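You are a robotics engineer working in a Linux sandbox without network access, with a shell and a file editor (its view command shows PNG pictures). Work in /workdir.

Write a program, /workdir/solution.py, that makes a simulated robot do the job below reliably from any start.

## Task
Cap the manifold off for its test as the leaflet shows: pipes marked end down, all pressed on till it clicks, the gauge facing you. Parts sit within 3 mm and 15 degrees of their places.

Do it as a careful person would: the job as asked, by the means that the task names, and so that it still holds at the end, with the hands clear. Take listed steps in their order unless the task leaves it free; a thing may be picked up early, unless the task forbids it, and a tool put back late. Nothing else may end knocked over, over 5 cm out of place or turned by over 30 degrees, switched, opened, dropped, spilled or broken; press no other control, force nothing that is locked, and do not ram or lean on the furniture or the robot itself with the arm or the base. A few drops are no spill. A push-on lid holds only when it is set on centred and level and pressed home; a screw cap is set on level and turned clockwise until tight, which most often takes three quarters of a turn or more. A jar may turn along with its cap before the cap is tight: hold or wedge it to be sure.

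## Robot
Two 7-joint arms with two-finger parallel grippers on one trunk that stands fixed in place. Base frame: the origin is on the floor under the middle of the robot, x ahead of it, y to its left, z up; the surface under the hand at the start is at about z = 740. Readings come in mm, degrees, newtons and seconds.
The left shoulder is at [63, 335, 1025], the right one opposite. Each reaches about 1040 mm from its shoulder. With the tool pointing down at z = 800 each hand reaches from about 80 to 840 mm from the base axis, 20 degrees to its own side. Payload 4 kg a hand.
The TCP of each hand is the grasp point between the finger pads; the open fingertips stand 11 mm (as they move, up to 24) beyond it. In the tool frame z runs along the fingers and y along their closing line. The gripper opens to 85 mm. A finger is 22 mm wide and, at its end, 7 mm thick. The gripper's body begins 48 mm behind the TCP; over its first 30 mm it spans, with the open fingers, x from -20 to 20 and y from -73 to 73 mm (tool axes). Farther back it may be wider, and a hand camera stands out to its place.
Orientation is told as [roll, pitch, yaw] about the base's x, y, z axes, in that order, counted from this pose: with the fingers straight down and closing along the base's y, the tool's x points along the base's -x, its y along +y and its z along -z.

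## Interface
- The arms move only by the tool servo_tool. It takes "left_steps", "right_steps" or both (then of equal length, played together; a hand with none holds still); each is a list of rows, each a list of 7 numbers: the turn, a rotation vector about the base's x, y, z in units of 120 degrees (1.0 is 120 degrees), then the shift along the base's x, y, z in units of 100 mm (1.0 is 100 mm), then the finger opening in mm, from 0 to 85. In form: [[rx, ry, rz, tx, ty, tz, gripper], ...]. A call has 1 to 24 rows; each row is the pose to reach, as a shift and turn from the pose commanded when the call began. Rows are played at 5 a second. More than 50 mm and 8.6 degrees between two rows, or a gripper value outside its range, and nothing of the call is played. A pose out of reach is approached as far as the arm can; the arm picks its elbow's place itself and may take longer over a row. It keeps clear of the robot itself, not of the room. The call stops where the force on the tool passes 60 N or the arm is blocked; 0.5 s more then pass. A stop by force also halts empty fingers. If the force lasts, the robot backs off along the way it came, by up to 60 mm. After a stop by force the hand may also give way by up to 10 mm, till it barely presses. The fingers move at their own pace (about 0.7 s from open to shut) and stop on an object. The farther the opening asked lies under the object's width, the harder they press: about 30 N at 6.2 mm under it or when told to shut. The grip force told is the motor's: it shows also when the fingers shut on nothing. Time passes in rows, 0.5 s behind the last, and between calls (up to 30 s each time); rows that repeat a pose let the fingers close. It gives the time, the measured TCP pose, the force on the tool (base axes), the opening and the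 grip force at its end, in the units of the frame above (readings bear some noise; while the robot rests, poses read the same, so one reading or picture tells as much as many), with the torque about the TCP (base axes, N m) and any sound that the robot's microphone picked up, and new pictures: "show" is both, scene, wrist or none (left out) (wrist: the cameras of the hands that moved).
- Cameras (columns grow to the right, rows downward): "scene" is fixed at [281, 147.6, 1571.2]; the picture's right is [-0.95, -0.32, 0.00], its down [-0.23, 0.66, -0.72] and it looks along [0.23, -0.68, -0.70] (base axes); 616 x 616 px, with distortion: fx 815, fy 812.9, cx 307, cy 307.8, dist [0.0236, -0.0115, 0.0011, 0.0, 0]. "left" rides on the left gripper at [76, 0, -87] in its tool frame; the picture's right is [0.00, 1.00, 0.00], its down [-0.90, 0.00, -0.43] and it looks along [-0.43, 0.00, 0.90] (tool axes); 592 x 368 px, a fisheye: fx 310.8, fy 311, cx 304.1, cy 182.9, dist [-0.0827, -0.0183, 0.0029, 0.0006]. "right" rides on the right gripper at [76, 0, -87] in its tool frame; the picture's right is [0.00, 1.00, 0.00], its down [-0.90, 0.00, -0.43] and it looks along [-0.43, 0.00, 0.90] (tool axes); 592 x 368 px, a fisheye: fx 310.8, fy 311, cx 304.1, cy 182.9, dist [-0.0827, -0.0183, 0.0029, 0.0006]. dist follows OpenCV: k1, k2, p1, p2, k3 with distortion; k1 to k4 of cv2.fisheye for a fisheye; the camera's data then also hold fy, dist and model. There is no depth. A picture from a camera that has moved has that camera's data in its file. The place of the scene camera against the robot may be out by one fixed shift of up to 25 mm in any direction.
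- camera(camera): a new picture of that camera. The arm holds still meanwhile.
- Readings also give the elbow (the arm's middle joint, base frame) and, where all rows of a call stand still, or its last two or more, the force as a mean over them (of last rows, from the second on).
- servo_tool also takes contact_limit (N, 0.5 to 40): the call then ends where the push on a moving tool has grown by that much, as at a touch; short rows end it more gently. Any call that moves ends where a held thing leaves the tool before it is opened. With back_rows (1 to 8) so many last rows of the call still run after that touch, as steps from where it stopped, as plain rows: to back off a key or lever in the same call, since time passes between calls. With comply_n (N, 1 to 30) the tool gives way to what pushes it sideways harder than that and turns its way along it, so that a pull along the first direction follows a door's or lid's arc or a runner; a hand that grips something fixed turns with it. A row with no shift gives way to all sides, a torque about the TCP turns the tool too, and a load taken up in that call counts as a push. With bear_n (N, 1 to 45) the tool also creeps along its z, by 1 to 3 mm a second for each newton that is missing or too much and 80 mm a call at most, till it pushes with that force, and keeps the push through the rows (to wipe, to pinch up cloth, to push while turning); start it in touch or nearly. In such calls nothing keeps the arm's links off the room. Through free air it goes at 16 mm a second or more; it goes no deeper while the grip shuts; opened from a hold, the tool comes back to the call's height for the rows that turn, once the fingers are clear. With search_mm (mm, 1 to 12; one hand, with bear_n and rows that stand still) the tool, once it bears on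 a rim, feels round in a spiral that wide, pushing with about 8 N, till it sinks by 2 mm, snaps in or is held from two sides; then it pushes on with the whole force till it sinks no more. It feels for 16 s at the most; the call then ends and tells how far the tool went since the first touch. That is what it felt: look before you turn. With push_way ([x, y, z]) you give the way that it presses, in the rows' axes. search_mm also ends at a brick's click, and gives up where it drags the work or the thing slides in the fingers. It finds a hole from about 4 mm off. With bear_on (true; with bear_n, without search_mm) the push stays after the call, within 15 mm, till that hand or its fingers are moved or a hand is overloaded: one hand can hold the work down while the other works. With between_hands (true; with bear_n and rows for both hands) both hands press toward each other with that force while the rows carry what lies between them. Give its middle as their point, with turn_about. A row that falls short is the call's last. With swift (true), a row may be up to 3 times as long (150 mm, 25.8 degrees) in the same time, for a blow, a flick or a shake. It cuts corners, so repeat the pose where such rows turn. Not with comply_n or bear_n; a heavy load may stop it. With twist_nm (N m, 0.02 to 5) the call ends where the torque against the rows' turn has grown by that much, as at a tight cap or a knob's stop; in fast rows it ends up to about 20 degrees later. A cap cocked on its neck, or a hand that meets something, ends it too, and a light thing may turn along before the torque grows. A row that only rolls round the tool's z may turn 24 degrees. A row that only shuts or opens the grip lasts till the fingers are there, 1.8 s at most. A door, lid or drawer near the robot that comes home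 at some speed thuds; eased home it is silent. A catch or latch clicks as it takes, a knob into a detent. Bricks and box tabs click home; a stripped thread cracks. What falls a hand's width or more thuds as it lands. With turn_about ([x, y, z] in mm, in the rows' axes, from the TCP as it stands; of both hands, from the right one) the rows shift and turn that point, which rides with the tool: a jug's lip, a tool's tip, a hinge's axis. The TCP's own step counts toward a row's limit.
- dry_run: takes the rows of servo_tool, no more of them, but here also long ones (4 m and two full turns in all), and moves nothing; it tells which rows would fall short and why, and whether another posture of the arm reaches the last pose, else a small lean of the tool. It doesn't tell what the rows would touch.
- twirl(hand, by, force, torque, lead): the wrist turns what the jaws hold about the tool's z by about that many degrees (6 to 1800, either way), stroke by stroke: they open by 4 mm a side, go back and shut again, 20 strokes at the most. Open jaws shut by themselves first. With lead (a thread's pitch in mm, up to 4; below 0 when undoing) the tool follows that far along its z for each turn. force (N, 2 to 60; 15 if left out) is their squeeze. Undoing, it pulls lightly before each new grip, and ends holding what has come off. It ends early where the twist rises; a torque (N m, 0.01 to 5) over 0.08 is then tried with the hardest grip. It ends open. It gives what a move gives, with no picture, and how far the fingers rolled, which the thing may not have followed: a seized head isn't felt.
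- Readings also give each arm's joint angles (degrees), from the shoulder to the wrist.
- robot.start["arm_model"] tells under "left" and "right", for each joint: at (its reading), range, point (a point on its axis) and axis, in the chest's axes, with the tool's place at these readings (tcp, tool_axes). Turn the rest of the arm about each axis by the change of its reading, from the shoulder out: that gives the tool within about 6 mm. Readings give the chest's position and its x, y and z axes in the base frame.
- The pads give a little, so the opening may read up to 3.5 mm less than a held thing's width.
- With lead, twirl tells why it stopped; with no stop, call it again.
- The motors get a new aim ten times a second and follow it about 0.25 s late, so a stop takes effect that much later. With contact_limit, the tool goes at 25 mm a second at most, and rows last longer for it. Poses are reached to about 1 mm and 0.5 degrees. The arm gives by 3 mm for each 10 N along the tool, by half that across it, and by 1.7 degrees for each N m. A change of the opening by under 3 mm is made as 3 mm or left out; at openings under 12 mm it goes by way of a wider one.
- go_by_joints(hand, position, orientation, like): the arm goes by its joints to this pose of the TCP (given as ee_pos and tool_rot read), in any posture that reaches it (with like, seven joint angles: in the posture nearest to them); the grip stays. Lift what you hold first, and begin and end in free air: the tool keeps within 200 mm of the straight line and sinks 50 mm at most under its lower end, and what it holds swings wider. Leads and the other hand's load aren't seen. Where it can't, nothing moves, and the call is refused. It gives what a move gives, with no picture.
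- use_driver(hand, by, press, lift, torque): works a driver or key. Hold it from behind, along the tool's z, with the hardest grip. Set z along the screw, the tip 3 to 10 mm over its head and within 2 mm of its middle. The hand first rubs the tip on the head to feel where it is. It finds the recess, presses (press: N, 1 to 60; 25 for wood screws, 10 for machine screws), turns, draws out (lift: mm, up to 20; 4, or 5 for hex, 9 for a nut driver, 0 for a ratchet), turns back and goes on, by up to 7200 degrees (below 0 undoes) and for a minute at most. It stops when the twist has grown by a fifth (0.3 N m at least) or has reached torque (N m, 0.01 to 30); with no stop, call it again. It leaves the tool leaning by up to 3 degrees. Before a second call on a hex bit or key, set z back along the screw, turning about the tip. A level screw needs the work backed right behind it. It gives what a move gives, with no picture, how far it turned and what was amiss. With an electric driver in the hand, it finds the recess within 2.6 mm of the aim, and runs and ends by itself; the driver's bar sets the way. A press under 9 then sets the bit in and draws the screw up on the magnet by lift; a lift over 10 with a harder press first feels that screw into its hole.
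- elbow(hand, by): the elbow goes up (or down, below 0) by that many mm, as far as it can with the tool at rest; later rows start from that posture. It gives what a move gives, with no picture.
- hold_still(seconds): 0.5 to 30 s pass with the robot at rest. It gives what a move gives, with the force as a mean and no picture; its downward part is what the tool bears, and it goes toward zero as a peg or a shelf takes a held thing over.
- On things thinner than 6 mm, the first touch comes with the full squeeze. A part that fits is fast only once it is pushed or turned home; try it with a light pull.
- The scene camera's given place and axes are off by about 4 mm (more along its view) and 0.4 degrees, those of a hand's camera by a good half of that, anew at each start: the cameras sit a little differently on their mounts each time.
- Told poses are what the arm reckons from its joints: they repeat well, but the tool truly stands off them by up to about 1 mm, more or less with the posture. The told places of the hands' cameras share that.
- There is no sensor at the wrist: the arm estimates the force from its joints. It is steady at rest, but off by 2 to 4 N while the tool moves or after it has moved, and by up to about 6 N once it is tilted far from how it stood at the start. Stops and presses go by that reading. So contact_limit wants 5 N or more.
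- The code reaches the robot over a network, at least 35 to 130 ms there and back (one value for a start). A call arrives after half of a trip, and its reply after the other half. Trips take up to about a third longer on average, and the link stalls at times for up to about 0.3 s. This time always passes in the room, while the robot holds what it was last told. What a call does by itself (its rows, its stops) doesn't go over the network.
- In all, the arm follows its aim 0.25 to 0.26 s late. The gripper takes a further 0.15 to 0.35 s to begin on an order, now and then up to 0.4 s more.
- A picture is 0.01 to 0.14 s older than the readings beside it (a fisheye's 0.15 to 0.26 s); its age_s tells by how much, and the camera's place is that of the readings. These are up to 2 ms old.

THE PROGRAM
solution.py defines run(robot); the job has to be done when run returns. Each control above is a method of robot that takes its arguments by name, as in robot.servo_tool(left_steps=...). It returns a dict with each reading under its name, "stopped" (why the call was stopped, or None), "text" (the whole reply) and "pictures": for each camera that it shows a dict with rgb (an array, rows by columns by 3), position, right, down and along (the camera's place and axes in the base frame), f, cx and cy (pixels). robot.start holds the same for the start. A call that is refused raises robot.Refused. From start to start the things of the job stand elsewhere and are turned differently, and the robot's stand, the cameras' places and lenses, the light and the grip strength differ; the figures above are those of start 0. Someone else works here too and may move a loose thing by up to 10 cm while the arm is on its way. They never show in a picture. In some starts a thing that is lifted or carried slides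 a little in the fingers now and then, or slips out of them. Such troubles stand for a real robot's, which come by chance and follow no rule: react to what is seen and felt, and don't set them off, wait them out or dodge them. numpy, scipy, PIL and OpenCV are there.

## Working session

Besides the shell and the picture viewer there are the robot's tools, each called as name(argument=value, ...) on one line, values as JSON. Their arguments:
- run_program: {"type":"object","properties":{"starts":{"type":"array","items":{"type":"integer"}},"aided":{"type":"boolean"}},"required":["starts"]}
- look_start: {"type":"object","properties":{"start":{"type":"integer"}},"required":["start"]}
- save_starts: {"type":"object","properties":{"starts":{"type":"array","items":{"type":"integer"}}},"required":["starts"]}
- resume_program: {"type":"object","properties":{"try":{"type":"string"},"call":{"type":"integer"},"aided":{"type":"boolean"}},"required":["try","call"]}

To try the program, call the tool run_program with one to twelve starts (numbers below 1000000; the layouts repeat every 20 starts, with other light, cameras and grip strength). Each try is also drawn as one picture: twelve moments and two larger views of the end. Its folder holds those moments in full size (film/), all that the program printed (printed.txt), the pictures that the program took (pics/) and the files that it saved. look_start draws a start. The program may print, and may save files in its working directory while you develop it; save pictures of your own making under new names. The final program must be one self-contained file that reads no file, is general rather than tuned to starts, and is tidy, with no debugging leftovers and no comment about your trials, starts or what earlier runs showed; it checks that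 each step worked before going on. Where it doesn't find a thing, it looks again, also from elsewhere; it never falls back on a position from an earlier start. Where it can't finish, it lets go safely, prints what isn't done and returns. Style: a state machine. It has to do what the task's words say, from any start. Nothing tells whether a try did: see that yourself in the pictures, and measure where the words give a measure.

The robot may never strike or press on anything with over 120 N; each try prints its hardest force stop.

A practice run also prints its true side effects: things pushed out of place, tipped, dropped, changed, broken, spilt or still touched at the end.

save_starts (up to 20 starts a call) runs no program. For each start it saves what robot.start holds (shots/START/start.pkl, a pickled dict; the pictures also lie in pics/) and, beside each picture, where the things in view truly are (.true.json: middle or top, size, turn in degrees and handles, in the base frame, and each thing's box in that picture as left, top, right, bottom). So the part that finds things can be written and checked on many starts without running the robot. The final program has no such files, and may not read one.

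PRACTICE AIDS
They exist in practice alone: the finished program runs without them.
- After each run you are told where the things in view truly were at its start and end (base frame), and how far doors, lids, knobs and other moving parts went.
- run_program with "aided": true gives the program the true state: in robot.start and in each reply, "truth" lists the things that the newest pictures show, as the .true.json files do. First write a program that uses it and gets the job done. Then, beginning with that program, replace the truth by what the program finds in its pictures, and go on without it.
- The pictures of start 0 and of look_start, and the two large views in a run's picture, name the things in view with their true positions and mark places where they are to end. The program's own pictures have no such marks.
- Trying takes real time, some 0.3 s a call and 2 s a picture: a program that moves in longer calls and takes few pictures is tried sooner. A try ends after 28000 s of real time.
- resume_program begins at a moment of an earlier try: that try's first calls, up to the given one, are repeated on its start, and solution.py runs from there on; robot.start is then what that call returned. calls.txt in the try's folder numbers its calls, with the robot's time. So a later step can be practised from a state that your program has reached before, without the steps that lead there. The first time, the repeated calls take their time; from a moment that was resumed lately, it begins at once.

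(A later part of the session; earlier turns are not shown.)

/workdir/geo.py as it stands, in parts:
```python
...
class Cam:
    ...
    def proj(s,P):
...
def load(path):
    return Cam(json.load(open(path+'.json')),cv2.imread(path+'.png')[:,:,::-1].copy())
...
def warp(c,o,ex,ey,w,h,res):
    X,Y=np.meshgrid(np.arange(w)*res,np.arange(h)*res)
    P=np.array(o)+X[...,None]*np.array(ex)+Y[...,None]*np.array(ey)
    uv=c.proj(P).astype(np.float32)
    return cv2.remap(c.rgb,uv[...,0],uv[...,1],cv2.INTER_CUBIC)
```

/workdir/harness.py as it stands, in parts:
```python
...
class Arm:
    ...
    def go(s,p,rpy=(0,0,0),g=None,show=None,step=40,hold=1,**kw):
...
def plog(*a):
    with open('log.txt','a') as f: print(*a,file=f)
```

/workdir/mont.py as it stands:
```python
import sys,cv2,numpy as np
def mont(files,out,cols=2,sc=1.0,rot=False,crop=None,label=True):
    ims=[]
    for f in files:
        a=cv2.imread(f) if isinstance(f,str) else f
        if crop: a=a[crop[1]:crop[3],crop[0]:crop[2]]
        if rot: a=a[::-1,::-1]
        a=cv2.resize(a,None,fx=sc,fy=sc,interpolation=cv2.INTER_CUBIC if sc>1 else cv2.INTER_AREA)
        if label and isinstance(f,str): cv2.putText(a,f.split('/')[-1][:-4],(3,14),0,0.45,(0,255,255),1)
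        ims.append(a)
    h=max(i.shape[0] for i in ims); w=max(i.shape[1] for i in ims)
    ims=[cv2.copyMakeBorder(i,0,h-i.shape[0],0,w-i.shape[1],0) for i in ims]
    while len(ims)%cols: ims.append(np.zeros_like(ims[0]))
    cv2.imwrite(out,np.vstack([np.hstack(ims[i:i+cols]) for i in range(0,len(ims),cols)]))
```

View /workdir/v/a.png

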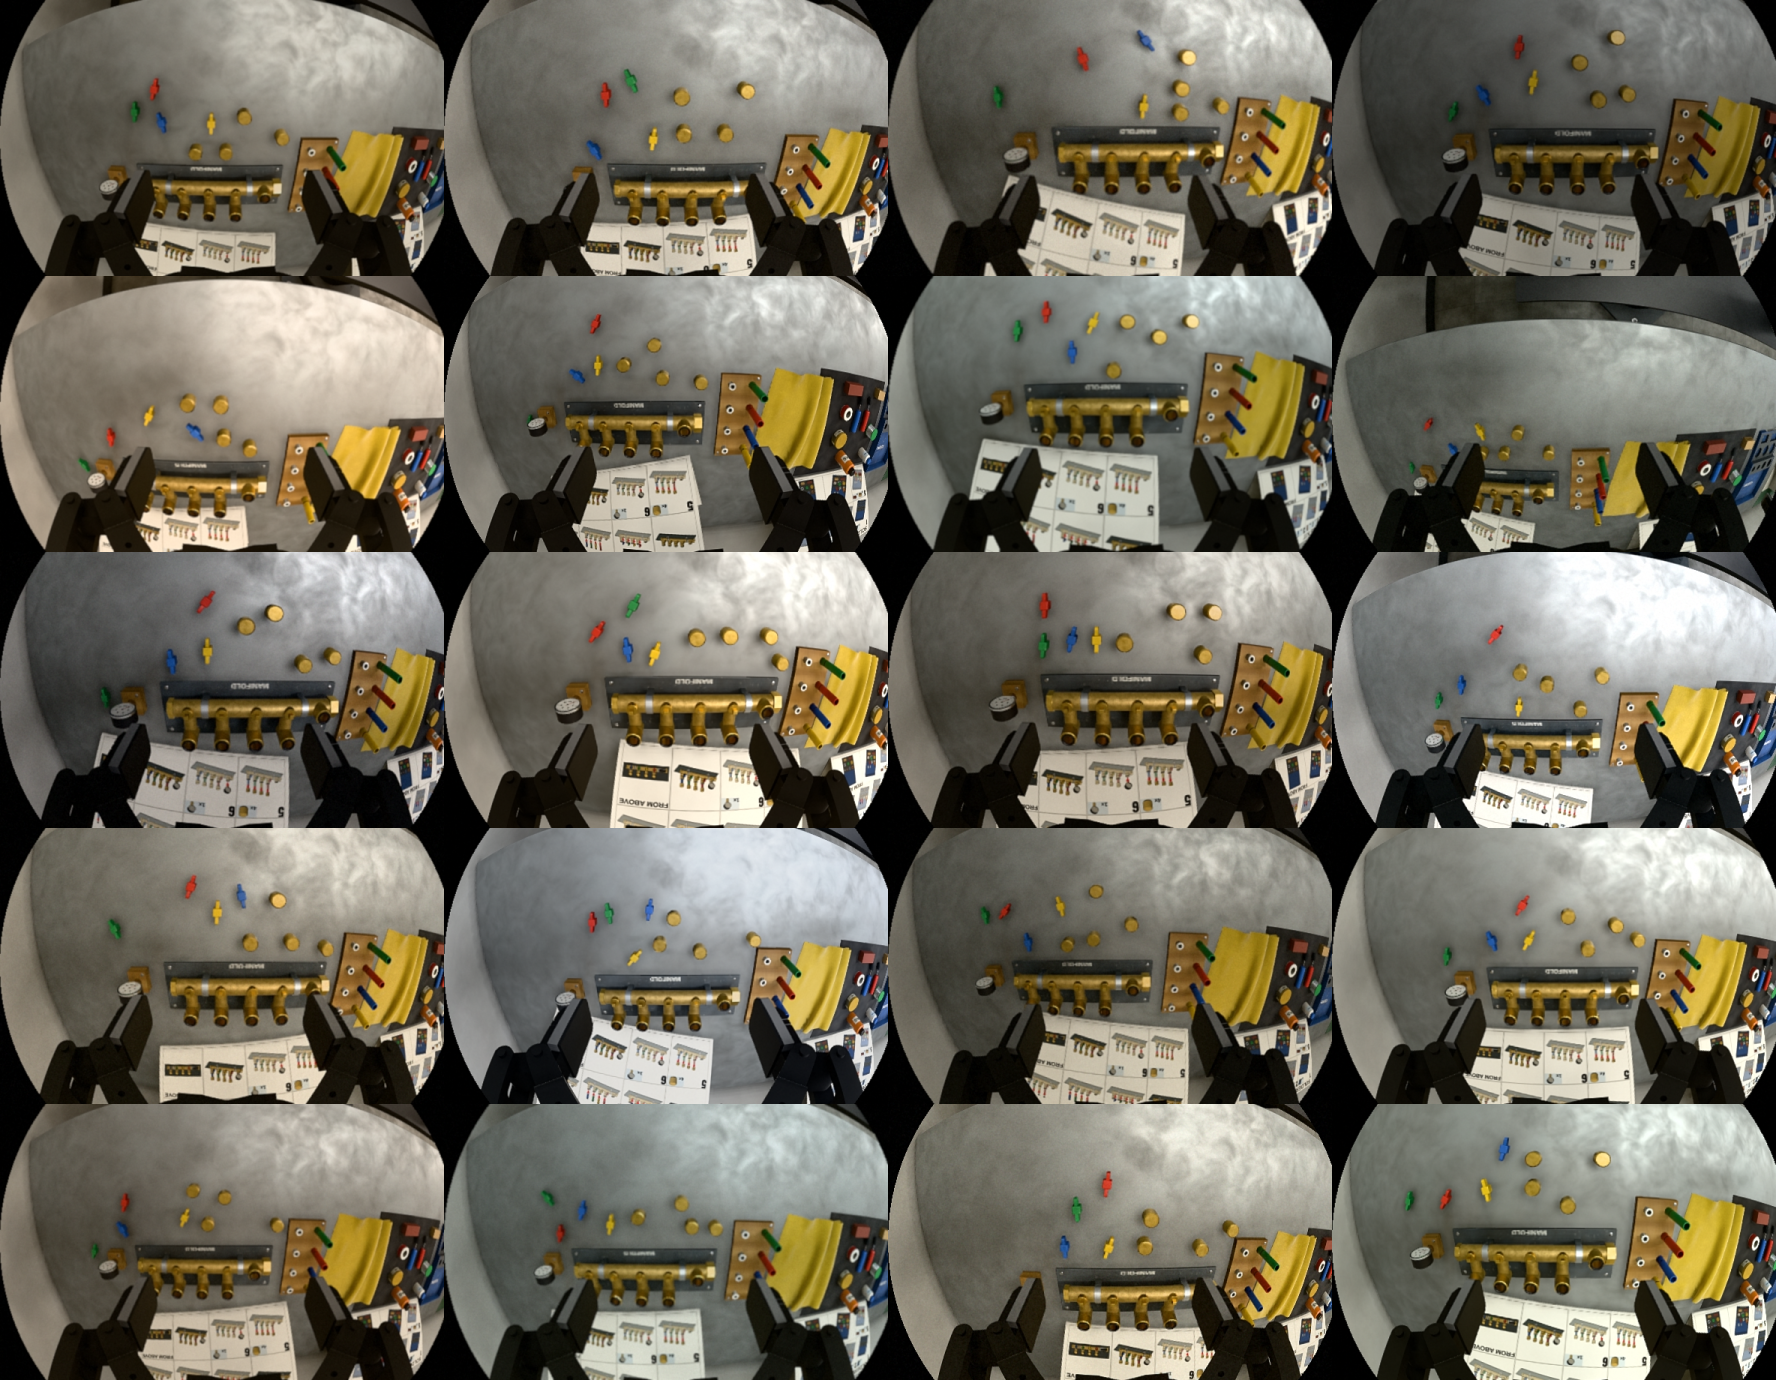

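```bash
cd /workdir && cat harness.py > solution.py && cat >> solution.py <<'E'
def run(robot):
    robot.servo_tool(left_steps=[[0,0,0,0,0.4*k,0,85] for k in range(1,11)])
    a=Arm(robot); T={}
    def v(tag,p,rpy=(0,0,0),g=85):
        r=a.go(p,rpy,g=g,show='wrist'); plog('PIC',tag)
        T[tag]={k:r[k] for k in r if k!='text'}
    v('s0',(480,-560,1000))
    v('s1',(400,-700,950))
    v('s2',(400,-420,950))
    v('s3',(560,-420,950))
    v('s4',(560,-700,950))
    v('m0',(620,-545,900))
    v('m1',(620,-545,900),(0,0,90))
    v('m2',(620,-545,900),(0,0,180))
    v('m3',(580,-545,890),(0,-22,180))
    a.go((620,-545,900),(0,0,90))
    v('m4',(600,-545,880),(0,-25,0))
    v('m5',(665,-610,890))
    v('m6',(665,-480,890))
    v('r0',(560,-310,900))
    v('r1',(660,-310,900))
    v('r2',(611,-286,890),g=30)
    v('r3',(559,-334,880),g=30)
    v('g0',(585,-765,900))
    v('g1',(545,-765,880))
    pickle.dump(T,open('views.pkl','wb'))
E
```

```text
(no output)
```

run_program(starts=[3,4,7,8], aided=true)

```text
start 3: the program ran to its end; ended at 45 s after 20 calls; force stops 0; side effects: none; picture: runs/011_start3/film.png
truly, at the start (base frame, mm): white pipe liner middle [507.0, -334.0, 757.0], turned 90.0 degrees; white pipe liner middle [559.0, -334.0, 757.0], turned 90.0 degrees; white pipe liner middle [611.0, -334.0, 757.0], turned 90.0 degrees; white pipe liner middle [663.0, -334.0, 757.0], turned 90.0 degrees; red valve handle middle [399.0, -642.0, 750.0], turned -98.0 degrees; red pipe tail middle [559.0, -286.0, 789.0], turned 90.0 degrees; push-fit stop end middle [380.0, -482.0, 754.0], turned 111.0 degrees; yellow valve handle middle [461.0, -619.0, 750.0], turned -102.0 degrees; yellow pipe tail middle [663.0, -286.0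, 789.0], turned 90.0 degrees; push-fit stop end middle [478.0, -458.0, 754.0], turned 85.0 degrees; green valve handle middle [509.0, -778.0, 750.0], turned -119.0 degrees; green pipe tail middle [507.0, -286.0, 789.0], turned 90.0 degrees; push-fit stop end middle [426.0, -542.0, 754.0], turned 110.0 degrees; blue valve handle middle [481.0, -710.0, 750.0], turned -62.0 degrees; blue pipe tail middle [611.0, -286.0, 789.0], turned 90.0 degrees; push-fit stop end middle [490.0, -509.0, 754.0], turned 92.0 degrees
truly, at the end (base frame, mm): white pipe liner middle [507.0, -334.0, 757.0], turned 90.0 degrees; white pipe liner middle [559.0, -334.0, 757.0], turned 90.0 degrees; white pipe liner middle [611.0, -334.0, 757.0], turned 90.0 degrees; white pipe liner middle [663.0, -334.0, 757.0], turned 90.0 degrees; red valve handle middle [399.0, -642.0, 750.0], turned -98.0 degrees; red pipe tail middle [559.0, -286.0, 789.0], turned 90.0 degrees; push-fit stop end middle [380.0, -482.0, 754.0], turned 111.0 degrees; yellow valve handle middle [461.0, -619.0, 750.0], turned -102.0 degrees; yellow pipe tail middle [663.0, -286.0, 789.0], turned 90.0 degrees; push-fit stop end middle [478.0, -458.0, 754.0], turned 85.0 degrees; green valve handle middle [509.0, -778.0, 750.0], turned -119.0 degrees; green pipe tail middle [507.0, -286.0, 789.0], turned 90.0 degrees; push-fit stop end middle [426.0, -542.0, 754.0], turned 110.0 degrees; blue valve handle middle [481.0, -710.0, 750.0], turned -62.0 degrees; blue pipe tail middle [611.0, -286.0, 789.0], turned 90.0 degrees; push-fit stop end middle [490.0, -509.0, 754.0], turned 92.0 degrees

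start 4: the program ran to its end; ended at 45 s after 20 calls; force stops 0; side effects: none; picture: runs/011_start4/film.png
truly, at the start (base frame, mm): white pipe liner middle [507.0, -334.0, 757.0], turned 90.0 degrees; white pipe liner middle [559.0, -334.0, 757.0], turned 90.0 degrees; white pipe liner middle [611.0, -334.0, 757.0], turned 90.0 degrees; white pipe liner middle [663.0, -334.0, 757.0], turned 90.0 degrees; red valve handle middle [491.0, -720.0, 750.0], turned -97.0 degrees; red pipe tail middle [559.0, -286.0, 789.0], turned 90.0 degrees; push-fit stop end middle [417.0, -483.0, 754.0], turned 67.0 degrees; yellow valve handle middle [440.0, -618.0, 750.0], turned -118.0 degrees; yellow pipe tail middle [663.0, -286.0, 789.0], turned 90.0 degrees; push-fit stop end middle [414.0, -540.0, 754.0], turned 79.0 degrees; green valve handle middle [581.0, -837.0, 750.0], turned -56.0 degrees; green pipe tail middle [507.0, -286.0, 789.0], turned 90.0 degrees; push-fit stop end middle [507.0, -430.0, 754.0], turned 102.0 degrees; blue valve handle middle [474.0, -532.0, 750.0], turned -50.0 degrees; blue pipe tail middle [611.0, -286.0, 789.0], turned 90.0 degrees; push-fit stop end middle [483.0, -479.0, 754.0], turned 87.0 degrees
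truly, at the end (base frame, mm): white pipe liner middle [507.0, -334.0, 757.0], turned 90.0 degrees; white pipe liner middle [559.0, -334.0, 757.0], turned 90.0 degrees; white pipe liner middle [611.0, -334.0, 757.0], turned 90.0 degrees; white pipe liner middle [663.0, -334.0, 757.0], turned 90.0 degrees; red valve handle middle [491.0, -720.0, 750.0], turned -97.0 degrees; red pipe tail middle [559.0, -286.0, 789.0], turned 90.0 degrees; push-fit stop end middle [417.0, -483.0, 754.0], turned 67.0 degrees; yellow valve handle middle [440.0, -618.0, 750.0], turned -118.0 degrees; yellow pipe tail middle [663.0, -286.0, 789.0], turned 90.0 degrees; push-fit stop end middle [414.0, -540.0, 754.0], turned 79.0 degrees; green valve handle middle [581.0, -837.0, 750.0], turned -56.0 degrees; green pipe tail middle [507.0, -286.0, 789.0], turned 90.0 degrees; push-fit stop end middle [507.0, -430.0, 754.0], turned 102.0 degrees; blue valve handle middle [474.0, -532.0, 750.0], turned -50.0 degrees; blue pipe tail middle [611.0, -286.0, 789.0], turned 90.0 degrees; push-fit stop end middle [483.0, -479.0, 754.0], turned 87.0 degrees

start 7: the program ran to its end; ended at 50 s after 20 calls; force stops 0; side effects: none; picture: runs/011_start7/film.png
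truly, at the start (base frame, mm): white pipe liner middle [507.0, -334.0, 757.0], turned 90.0 degrees; white pipe liner middle [559.0, -334.0, 757.0], turned 90.0 degrees; white pipe liner middle [611.0, -334.0, 757.0], turned 90.0 degrees; white pipe liner middle [663.0, -334.0, 757.0], turned 90.0 degrees; red valve handle middle [419.0, -703.0, 750.0], turned -136.0 degrees; red pipe tail middle [559.0, -286.0, 789.0], turned 90.0 degrees; push-fit stop end middle [487.0, -406.0, 754.0], turned 127.0 degrees; yellow valve handle middle [435.0, -559.0, 750.0], turned -71.0 degrees; yellow pipe tail middle [663.0, -286.0, 789.0], turned 90.0 degrees; push-fit stop end middle [435.0, -471.0, 754.0], turned 85.0 degrees; green valve handle middle [571.0, -829.0, 750.0], turned -107.0 degrees; green pipe tail middle [507.0, -286.0, 789.0], turned 90.0 degrees; push-fit stop end middle [491.0, -509.0, 754.0], turned 70.0 degrees; blue valve handle middle [492.0, -646.0, 750.0], turned -72.0 degrees; blue pipe tail middle [611.0, -286.0, 789.0], turned 90.0 degrees; push-fit stop end middle [493.0, -563.0, 754.0], turned 72.0 degrees
truly, at the end (base frame, mm): white pipe liner middle [507.0, -334.0, 757.0], turned 90.0 degrees; white pipe liner middle [559.0, -334.0, 757.0], turned 90.0 degrees; white pipe liner middle [611.0, -334.0, 757.0], turned 90.0 degrees; white pipe liner middle [663.0, -334.0, 757.0], turned 90.0 degrees; red valve handle middle [419.0, -703.0, 750.0], turned -136.0 degrees; red pipe tail middle [559.0, -286.0, 789.0], turned 90.0 degrees; push-fit stop end middle [487.0, -406.0, 754.0], turned 127.0 degrees; yellow valve handle middle [435.0, -559.0, 750.0], turned -71.0 degrees; yellow pipe tail middle [663.0, -286.0, 789.0], turned 90.0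 degrees; push-fit stop end middle [435.0, -471.0, 754.0], turned 85.0 degrees; green valve handle middle [571.0, -829.0, 750.0], turned -107.0 degrees; green pipe tail middle [507.0, -286.0, 789.0], turned 90.0 degrees; push-fit stop end middle [491.0, -509.0, 754.0], turned 70.0 degrees; blue valve handle middle [492.0, -646.0, 750.0], turned -72.0 degrees; blue pipe tail middle [611.0, -286.0, 789.0], turned 90.0 degrees; push-fit stop end middle [493.0, -563.0, 754.0], turned 72.0 degrees

start 8: the program ran to its end; ended at 47 s after 20 calls; force stops 0; side effects: none; picture: runs/011_start8/film.png
truly, at the start (base frame, mm): white pipe liner middle [507.0, -334.0, 757.0], turned 90.0 degrees; white pipe liner middle [559.0, -334.0, 757.0], turned 90.0 degrees; white pipe liner middle [611.0, -334.0, 757.0], turned 90.0 degrees; white pipe liner middle [663.0, -334.0, 757.0], turned 90.0 degrees; red valve handle middle [413.0, -622.0, 750.0], turned -126.0 degrees; red pipe tail middle [559.0, -286.0, 789.0], turned 90.0 degrees; push-fit stop end middle [496.0, -406.0, 754.0], turned 94.0 degrees; yellow valve handle middle [493.0, -621.0, 750.0], turned -92.0 degrees; yellow pipe tail middle [663.0, -286.0, 789.0], turned 90.0 degrees; push-fit stop end middle [429.0, -517.0, 754.0], turned 82.0 degrees; green valve handle middle [579.0, -831.0, 750.0], turned -93.0 degrees; green pipe tail middle [507.0, -286.0, 789.0], turned 90.0 degrees; push-fit stop end middle [512.0, -461.0, 754.0], turned 68.0 degrees; blue valve handle middle [510.0, -682.0, 750.0], turned -85.0 degrees; blue pipe tail middle [611.0, -286.0, 789.0], turned 90.0 degrees; push-fit stop end middle [451.0, -560.0, 754.0], turned 91.0 degrees
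truly, at the end (base frame, mm): white pipe liner middle [507.0, -334.0, 757.0], turned 90.0 degrees; white pipe liner middle [559.0, -334.0, 757.0], turned 90.0 degrees; white pipe liner middle [611.0, -334.0, 757.0], turned 90.0 degrees; white pipe liner middle [663.0, -334.0, 757.0], turned 90.0 degrees; red valve handle middle [413.0, -622.0, 750.0], turned -126.0 degrees; red pipe tail middle [559.0, -286.0, 789.0], turned 90.0 degrees; push-fit stop end middle [496.0, -406.0, 754.0], turned 94.0 degrees; yellow valve handle middle [493.0, -621.0, 750.0], turned -92.0 degrees; yellow pipe tail middle [663.0, -286.0, 789.0], turned 90.0 degrees; push-fit stop end middle [429.0, -517.0, 754.0], turned 82.0 degrees; green valve handle middle [579.0, -831.0, 750.0], turned -93.0 degrees; green pipe tail middle [507.0, -286.0, 789.0], turned 90.0 degrees; push-fit stop end middle [512.0, -461.0, 754.0], turned 68.0 degrees; blue valve handle middle [510.0, -682.0, 750.0], turned -85.0 degrees; blue pipe tail middle [611.0, -286.0, 789.0], turned 90.0 degrees; push-fit stop end middle [451.0, -560.0, 754.0], turned 91.0 degrees
```

```bash
cd /workdir && python3 -c "
from mont import mont
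import glob
mont(sorted(glob.glob('runs/011_start8/pics/*right.png'))[1:],'v/a.png',3,1.0)
"; cut -c1-200 runs/011_start7/log.txt | grep -v PIC | head -20
```

```text
1 go [ 480. -560. 1000.] -> [480.1, -560.4, 999.8] [0.0, 0.0, 0.1] F [1.85, -0.98, -0.12] w 85.3 0.1 t 8.7  
2 go [ 400. -700.  950.] -> [399.4, -700.1, 949.8] [0.1, 0.0, 0.0] F [0.94, 0.21, 0.04] w 85.3 0.1 t 10.7  
3 go [ 400. -420.  950.] -> [399.6, -420.2, 950.4] [0.0, 0.0, 0.1] F [1.22, 0.75, 0.56] w 85.3 0.0 t 13.1  
4 go [ 560. -420.  950.] -> [559.2, -420.1, 949.6] [0.0, 0.0, 0.1] F [1.08, 0.27, 1.0] w 85.3 0.1 t 14.9  
5 go [ 560. -700.  950.] -> [559.4, -700.4, 949.8] [0.0, 0.0, 0.1] F [1.28, 0.04, 0.31] w 85.3 0.0 t 17.2  
6 go [ 620. -545.  900.] -> [620.0, -545.2, 899.8] [0.0, 0.0, 0.1] F [1.49, 0.26, -0.01] w 85.3 0.1 t 19.2  
7 go [ 620. -545.  900.] -> [619.8, -544.9, 900.3] [0.2, 0.0, 89.7] F [0.95, 0.77, 0.18] w 85.3 0.1 t 22.6  
8 go [ 620. -545.  900.] -> [619.8, -545.2, 900.1] [0.2, 0.1, 179.9] F [0.88, 0.69, -0.7] w 85.3 0.1 t 26.0  
9 go [ 580. -545.  890.] -> [579.8, -545.0, 890.0] [0.3, -22.0, 179.8] F [0.13, -1.35, 0.97] w 85.3 0.1 t 27.5  
10 go [ 620. -545.  900.] -> [619.8, -545.5, 900.4] [-0.1, -0.1, 90.0] F [1.3, 0.7, 1.2] w 85.3 0.0 t 30.7  
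11 go [ 600. -545.  880.] -> [599.7, -545.2, 880.3] [-0.2, -25.1, 0.2] F [1.42, 1.54, -0.41] w 85.3 0.2 t 34.1  
12 go [ 665. -610.  890.] -> [664.9, -609.8, 890.0] [0.3, -0.2, 0.0] F [1.23, 0.14, -0.12] w 85.3 0.1 t 36.1  
13 go [ 665. -480.  890.] -> [664.7, -480.2, 889.9] [0.1, -0.2, -0.1] F [1.66, 0.58, 0.29] w 85.3 0.1 t 37.9  
14 go [ 560. -310.  900.] -> [559.5, -310.3, 900.1] [0.1, -0.2, -0.1] F [0.87, 1.09, 0.16] w 85.3 0.0 t 40.1  
15 go [ 660. -310.  900.] -> [659.7, -310.5, 900.0] [0.1, -0.1, 0.0] F [1.02, 0.9, 0.46] w 85.3 0.1 t 41.7  
16 go [ 611. -286.  890.] -> [610.6, -286.0, 890.1] [-0.1, 0.1, -0.1] F [1.15, 1.05, 0.54] w 29.9 0.0 t 43.6  
17 go [ 559. -334.  880.] -> [558.7, -333.7, 880.1] [-0.1, 0.1, 0.0] F [0.76, 0.09, -0.06] w 29.9 0.0 t 45.0  
18 go [ 585. -765.  900.] -> [584.2, -765.1, 899.9] [0.1, 0.0, 0.1] F [1.83, 0.19, 0.37] w 85.3 0.0 t 48.2  
19 go [ 545. -765.  880.] -> [544.9, -764.5, 880.0] [0.0, -0.1, 0.1] F [0.05, 0.74, -0.25] w 85.3 0.0 t 49.5  
```

View /workdir/v/a.png

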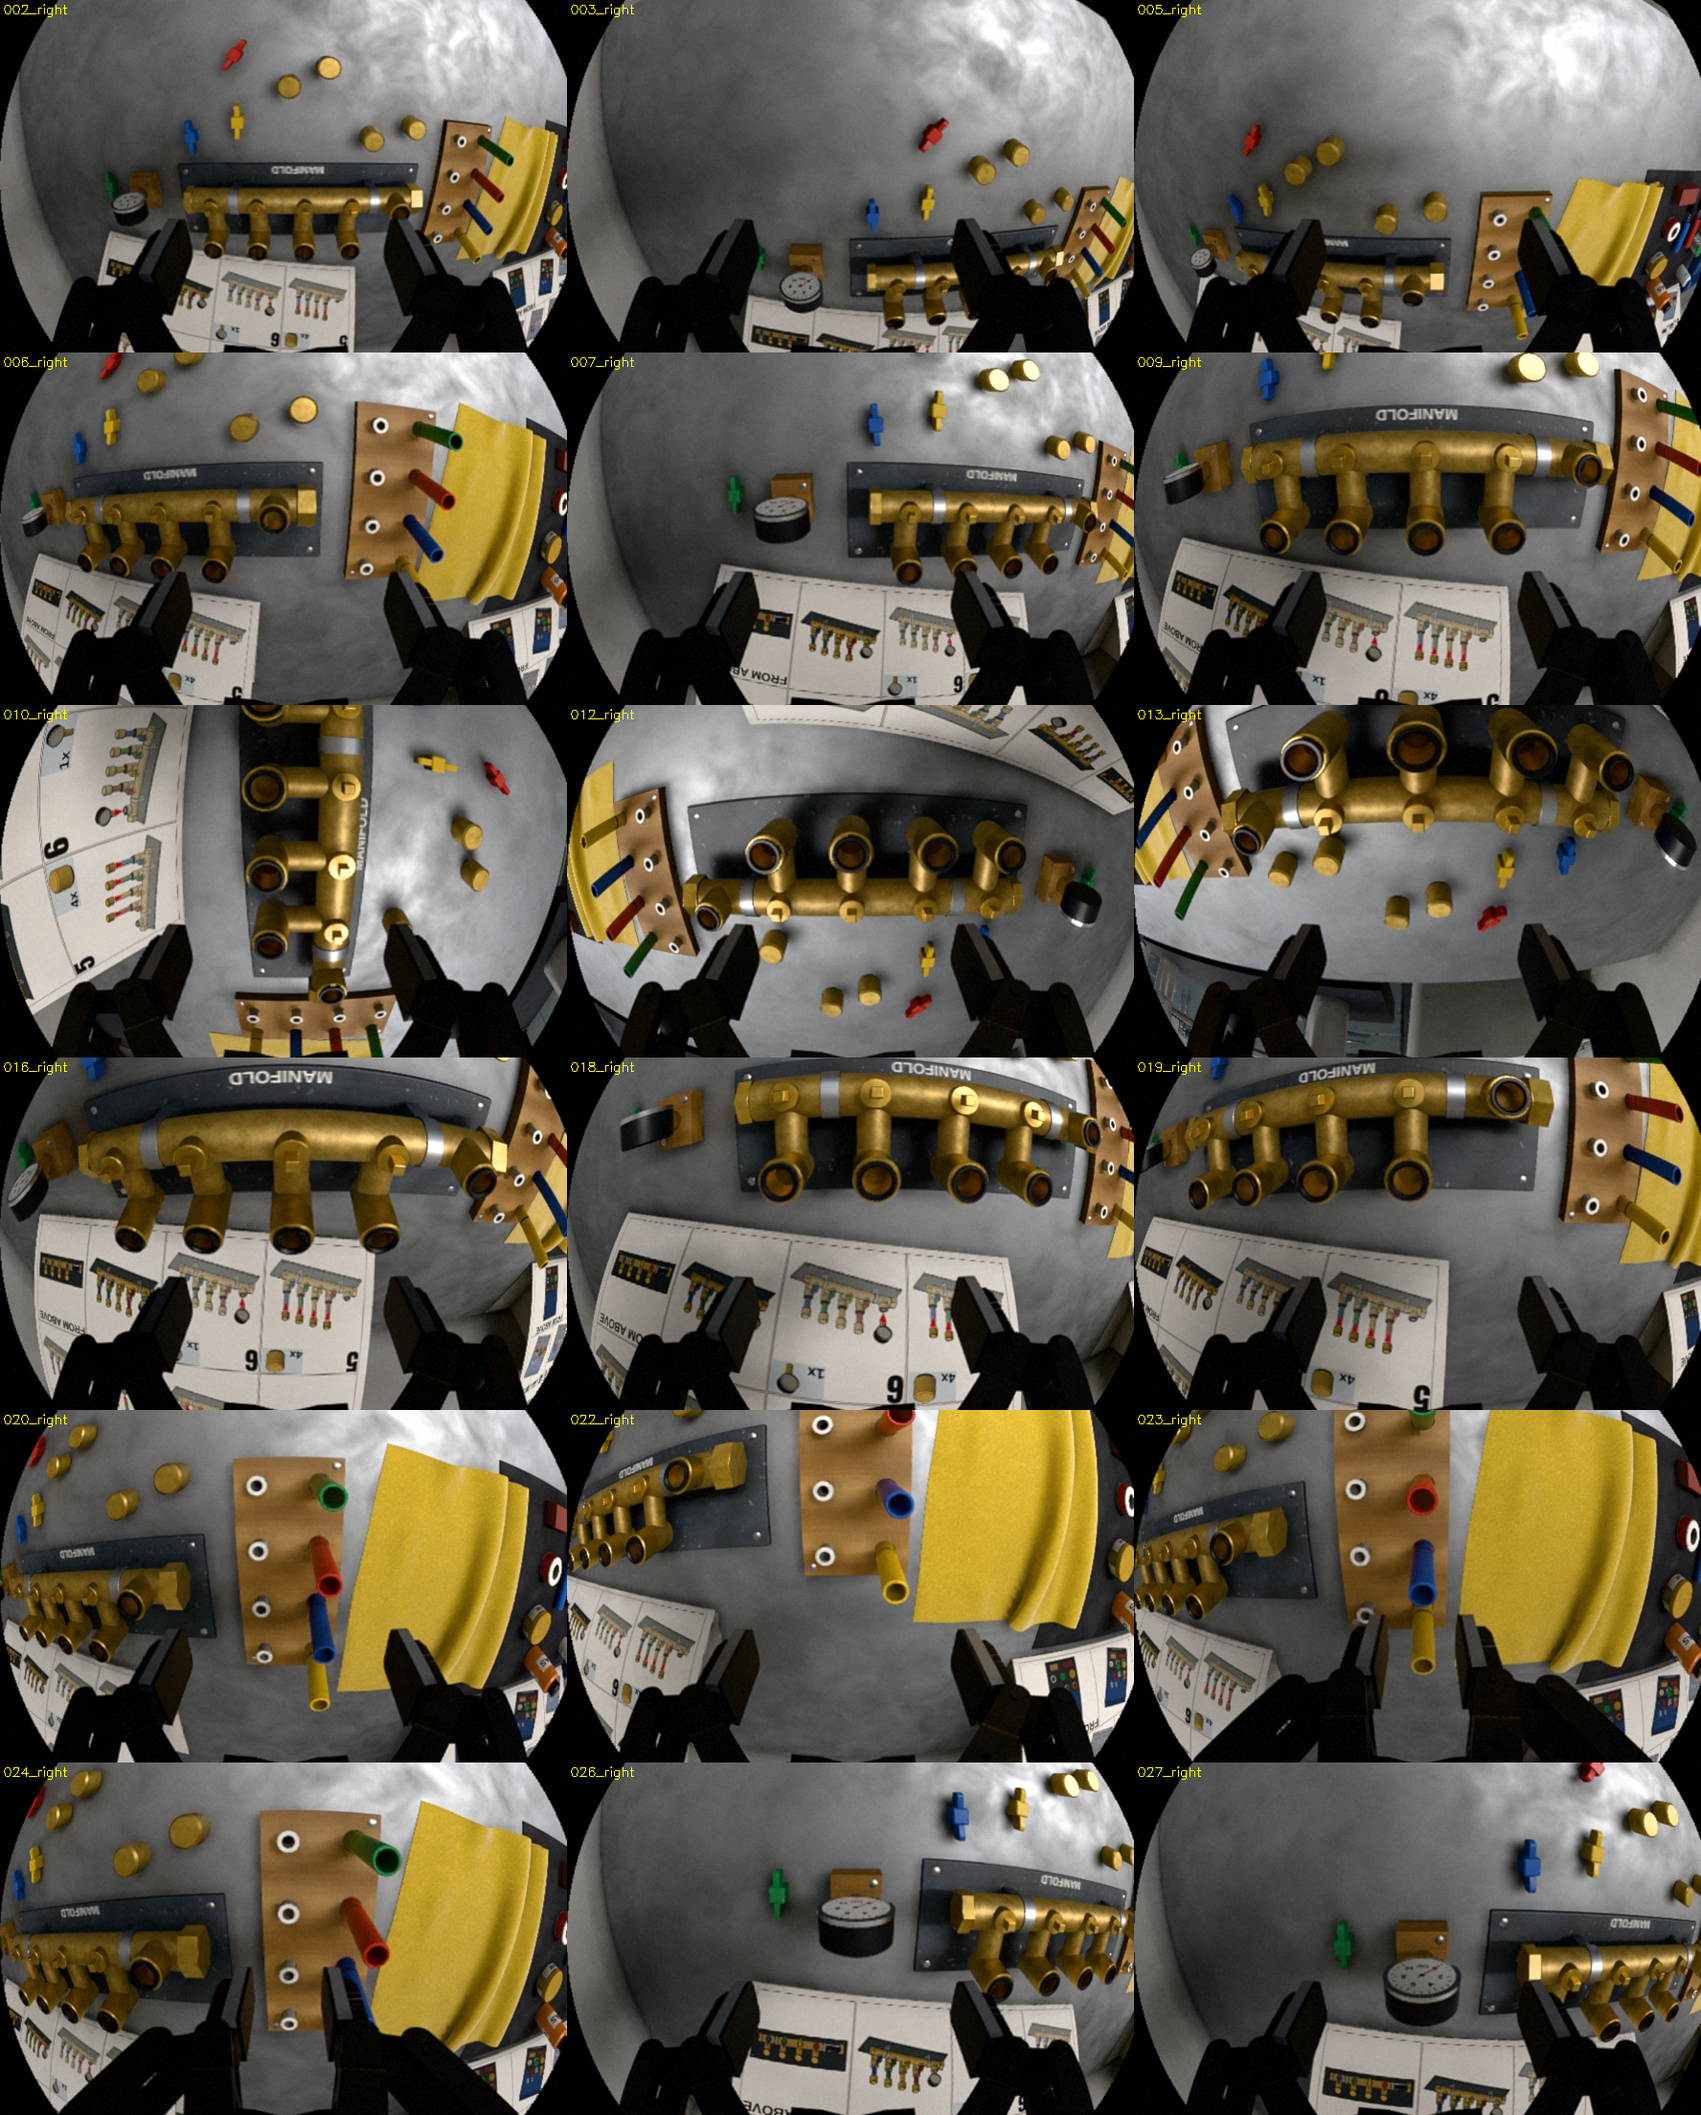

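```bash
cd /workdir && cat > dev.py <<'E'
import pickle,numpy as np,cv2
from geo import *
from mont import mont
def views(s,run='011'):
    T=pickle.load(open(f'/workdir/runs/{run}_start{s}/views.pkl','rb')); return T
E
python3 - <<'E'
from dev import *
ims=[]
for s in (8,4,7):
    T=views(s)
    for tag,y in (('m0',-543),('m0',-653),('m1',-598),('m2',-488),('m3',-488),('m4',-543),('m5',-598)):
        c=Cam(T[tag]['pictures']['right'])
        a=warp(c,(633+24,y+24,818.5),(0,-1,0),(-1,0,0),240,240,0.2)[:,:,::-1].copy()
        ims.append(a)
mont(ims,'v/a.png',7)
ims=[]
T=views(8)
for tag,box in (('r1',(230,90,400,210)),('r3',(270,20,440,140)),('g0',(200,90,370,210)),('g1',(210,160,380,280)),('m2',(210,220,380,340)),('m0',(270,0,440,120))):
    a=T[tag]['pictures']['right']['rgb'][box[1]:box[3],box[0]:box[2],::-1]; ims.append(cv2.resize(a,None,fx=3.3,fy=3.3,interpolation=cv2.INTER_CUBIC))
mont(ims,'v/b.png',3)
E
```

```text
(no output)
```

View /workdir/v/a.png

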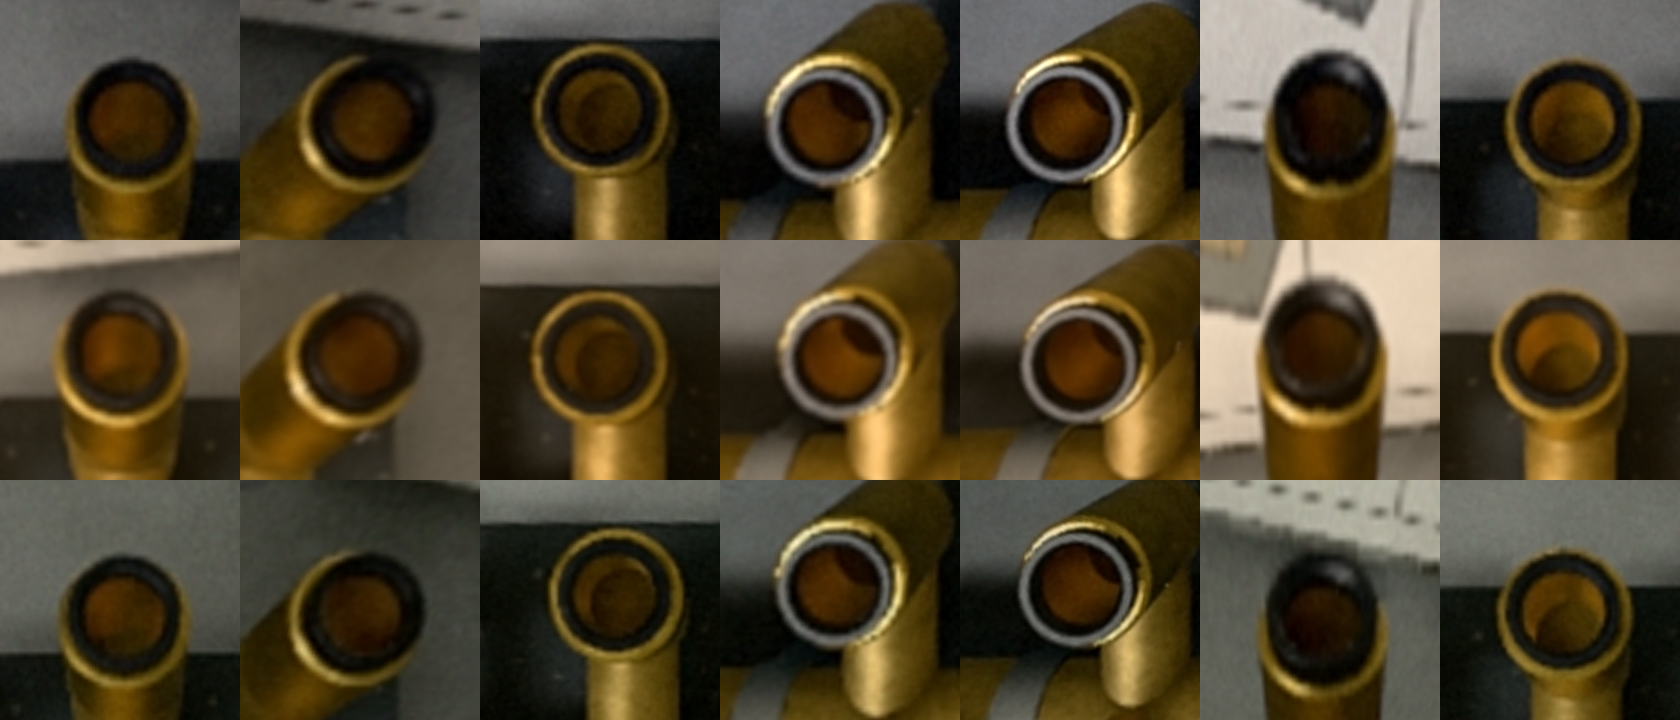

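View /workdir/v/b.png

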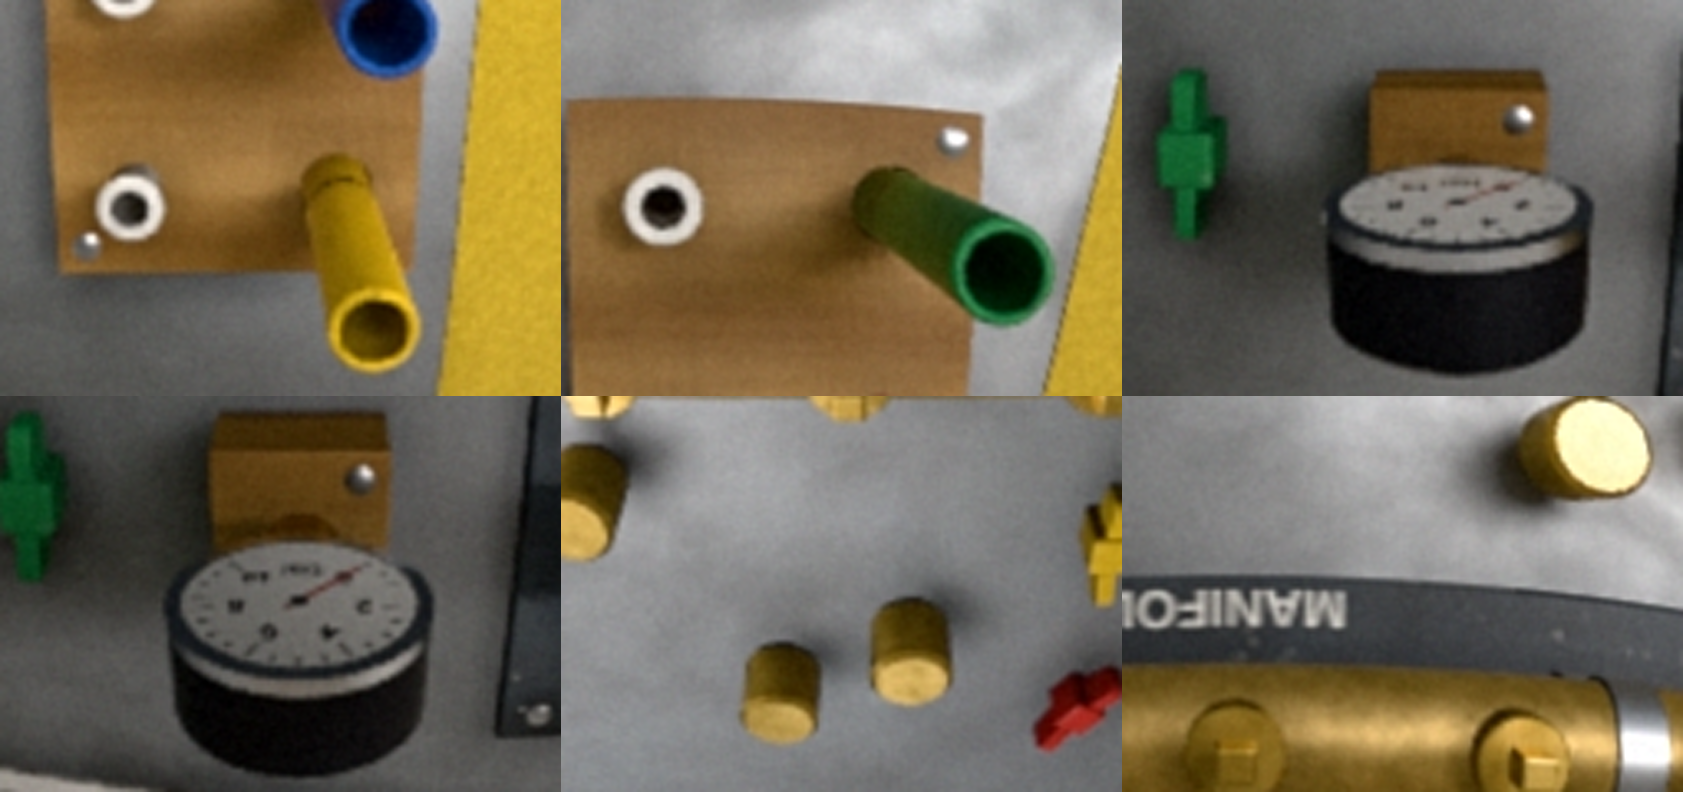

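```bash
cd /workdir && cat > colstat.py <<'E'
from dev import *
import glob,collections
S=collections.defaultdict(list)
def wb(rgb):
    a=rgb.astype(np.float32); m=a.mean(2); 
    sel=a[(m>50)&(a.max(2)<245)]
    ch=np.median(sel/sel.mean(1,keepdims=True),0)
    return a/ch, ch, np.median(sel.mean(1))
def samp(c,a,P):
    uv=c.proj(np.array(P,float)); 
    u,v=int(round(uv[0])),int(round(uv[1]))
    if not(40<u<552 and 3<v<222): return None
    return a[v-1:v+2,u-1:u+2].reshape(-1,3).mean(0)
for s in range(20):
    d=pickle.load(open(f'shots/{s}/start.pkl','rb')); c=Cam(d['pictures']['right'])
    a,ch,med=wb(c.rgb)
    tr=json.load(open(f'shots/{s}/pics/000_right.true.json'))
    tr=tr if isinstance(tr,list) else tr.get('things',tr)
    fing=a[300:340,110:140].reshape(-1,3).mean()
    print(s,ch.round(2),round(med),'finger',round(fing),'corner',a[2:8,2:8].mean().round(1))
    for t in tr:
        P=t.get('middle') or t.get('centre')
        if P is None or 'liner' in t['name'] or 'pipe' in t['name']: continue
        v=samp(c,a,np.array(P)+[0,0,7])
        if v is not None: S[t['name']].append(v)
    for n,P in (('wood',(533,-320,754)),('bar',(583,-570,795)),('plate',(563,-680,744)),('cloth',(540,-200,742))):
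        v=samp(c,a,P)
        if v is not None: S[n].append(v)
for n,v in S.items():
    v=np.array(v); mx=v.max(1,keepdims=True); r=v/mx
    print(n,len(v),'max',np.percentile(mx,[0,50,100]).round(),*['rgb'[i]+str(np.percentile(r[:,i],[0,10,50,90,100]).round(2)) for i in range(3)])
E
python3 colstat.py
```

```text
0 [1.06 1.02 0.91] 114 finger 7 corner 0.3
1 [1.04 1.02 0.94] 124 finger 8 corner 0.8
2 [1.05 1.02 0.93] 110 finger 7 corner 0.9
3 [1.02 1.02 0.96] 83 finger 4 corner 0.5
4 [1.09 1.01 0.89] 136 finger 11 corner 0.4
5 [1.04 1.02 0.94] 115 finger 9 corner 0.6
6 [1.   1.03 0.97] 118 finger 5 corner 0.2
7 [1.01 1.03 0.96] 100 finger 5 corner 0.6
8 [1.01 1.   0.99] 105 finger 2 corner 0.6
9 [1.05 1.02 0.93] 125 finger 9 corner 0.2
10 [1.06 1.02 0.92] 110 finger 5 corner 0.4
11 [0.99 1.01 1.  ] 139 finger 7 corner 1.0
12 [1.08 1.02 0.9 ] 120 finger 9 corner 0.5
13 [0.98 1.   1.02] 142 finger 10 corner 0.1
14 [1.05 1.03 0.92] 103 finger 8 corner 0.9
15 [1.03 1.02 0.95] 135 finger 8 corner 0.2
16 [1.08 1.02 0.9 ] 110 finger 7 corner 0.4
17 [0.98 1.03 0.98] 118 finger 11 corner 0.9
18 [1.05 1.03 0.92] 127 finger 9 corner 0.5
19 [1.01 1.04 0.95] 131 finger 12 corner 0.5
red valve handle 20 max [117. 176. 223.] r[1. 1. 1. 1. 1.] g[0.22 0.24 0.26 0.3  0.32] b[0.11 0.15 0.16 0.21 0.26]
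push-fit stop end 76 max [ 96. 168. 252.] r[1. 1. 1. 1. 1.] g[0.78 0.79 0.81 0.84 0.91] b[0.13 0.22 0.32 0.47 0.72]
yellow valve handle 20 max [139. 204. 243.] r[1. 1. 1. 1. 1.] g[0.8  0.8  0.82 0.83 0.83] b[0.11 0.11 0.13 0.18 0.25]
green valve handle 18 max [ 69. 112. 156.] r[0.15 0.22 0.29 0.41 0.98] g[0.99 1.   1.   1.   1.  ] b[0.43 0.44 0.5  0.57 1.  ]
blue valve handle 19 max [107. 163. 203.] r[0.14 0.17 0.2  0.31 0.39] g[0.47 0.49 0.5  0.54 0.57] b[1. 1. 1. 1. 1.]
wood 18 max [ 79. 126. 161.] r[1. 1. 1. 1. 1.] g[0.69 0.72 0.73 0.74 0.75] b[0.27 0.31 0.38 0.42 0.48]
cloth 18 max [ 18. 173. 240.] r[0.01 0.26 1.   1.   1.  ] g[0.83 0.83 0.85 1.   1.  ] b[0.03 0.16 0.27 0.35 0.47]
bar 11 max [103. 120. 145.] r[1. 1. 1. 1. 1.] g[0.78 0.78 0.8  0.81 0.82] b[0.25 0.26 0.32 0.36 0.37]
plate 14 max [29. 45. 85.] r[0.8  0.87 0.92 0.96 0.98] g[0.88 0.95 0.99 1.   1.  ] b[0.94 0.96 1.   1.   1.  ]
```

```bash
cd /workdir && mkdir -p src && cat > src/a_geometry.py <<'E'
"""Caps a manifold off for its pressure test, as its leaflet shows.

The right hand fits the valve handles, pipes, liners, stop ends and the gauge, in that order.
Everything is found with the hand's camera, by laying simple solid models over its pictures.
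The job is a state machine (class Job). Units are mm, degrees and newtons; poses are 4 x 4.
"""
import re
from dataclasses import dataclass
from functools import lru_cache

import cv2
import numpy as np
from scipy.optimize import least_squares
from scipy.spatial.transform import Rotation

# ---------------------------------------------------------------------------------- poses

X, Y, Z = np.eye(3)


def pose(position=(0, 0, 0), turn=(0, 0, 0)):
    """The pose with this position and rotation vector."""
    result = np.eye(4)
    result[:3, :3] = cv2.Rodrigues(np.radians(np.asarray(turn, float)))[0]
    result[:3, 3] = position
    return result


def shift(x=0, y=0, z=0):
    return pose((x, y, z))


def turn(axis, angle):
    return pose(turn=axis * angle)


def placed(frame, position):
    """The same orientation at another position."""
    result = frame.copy()
    result[:3, 3] = position
    return result


def apply(frame, points):
    return np.asarray(points, float) @ frame[:3, :3].T + frame[:3, 3]


def inverse(frame):
    return np.linalg.inv(frame)


def turn_between(start, end):
    """The rotation vector, in base axes, that leads from one orientation to another."""
    return Rotation.from_matrix(end[:3, :3] @ start[:3, :3].T).as_rotvec(degrees=True)


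def heading(vector):
    return np.degrees(np.arctan2(vector[1], vector[0]))


def lean(frame):
    """The angle between a frame's z axis and straight up."""
    return np.degrees(np.arccos(np.clip(frame[2, 2], -1, 1)))


def length(vector):
    return float(np.linalg.norm(vector))


def ramp(value, low, high):
    return np.clip((value - low) / (high - low), 0, 1)


E
cat > src/b_solids.py <<'E'
# --------------------------------------------------------------------------------- shapes

class Solid:
    """A box, or a cylinder about one of its axes, that shows one look in a picture."""

    def __init__(self, look, centre, size, axis=None, flat=False):
        self.look, self.axis, self.flat = look, axis, flat
        self.centre, self.half = np.array(centre, float), np.array(size, float) / 2
        if axis is None:
            unit = np.array([(x, y, z) for x in (-1, 1) for y in (-1, 1) for z in (-1, 1)])
        else:
            angles = np.linspace(0, 2 * np.pi, 20, endpoint=False)
            unit = np.array([(end, np.cos(a), np.sin(a)) for end in (-1, 1) for a in angles])
            unit = np.roll(unit, axis, axis=1)
        self.corners = self.centre + unit * self.half

    def distance(self, points):
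        """The signed distance of each point from the surface."""
        offset = np.abs(points - self.centre)
        if self.axis is None:
            outside = offset - self.half
        else:
            along, one, other = np.roll([0, 1, 2], -self.axis)
            radial = np.hypot(offset[:, one], offset[:, other]) - self.half[one]
            outside = np.column_stack([offset[:, along] - self.half[along], radial])
        return np.linalg.norm(np.maximum(outside, 0), axis=1) + np.minimum(outside.max(1), 0)


def rod(look, diameter, start, end, axis=2, at=(0, 0, 0)):
    """A cylinder that runs from start to end along an axis, through the point at."""
    centre, size = list(at), [diameter] * 3
    centre[axis], size[axis] = (start + end) / 2, abs(end - start)
    return Solid(look, centre, size, axis)


def socket(at=(0, 0, 0)):
    """The mouth of a push-fit socket; at is the middle of its top."""
    x, y, z = at
    return [rod("brass", 26, z - 14, z - 3, at=at), rod("collar", 22, z - 3, z, at=at),
            rod("brass", 15, z - 1, z - 1, at=at)]


E
```

```text
(no output)
```

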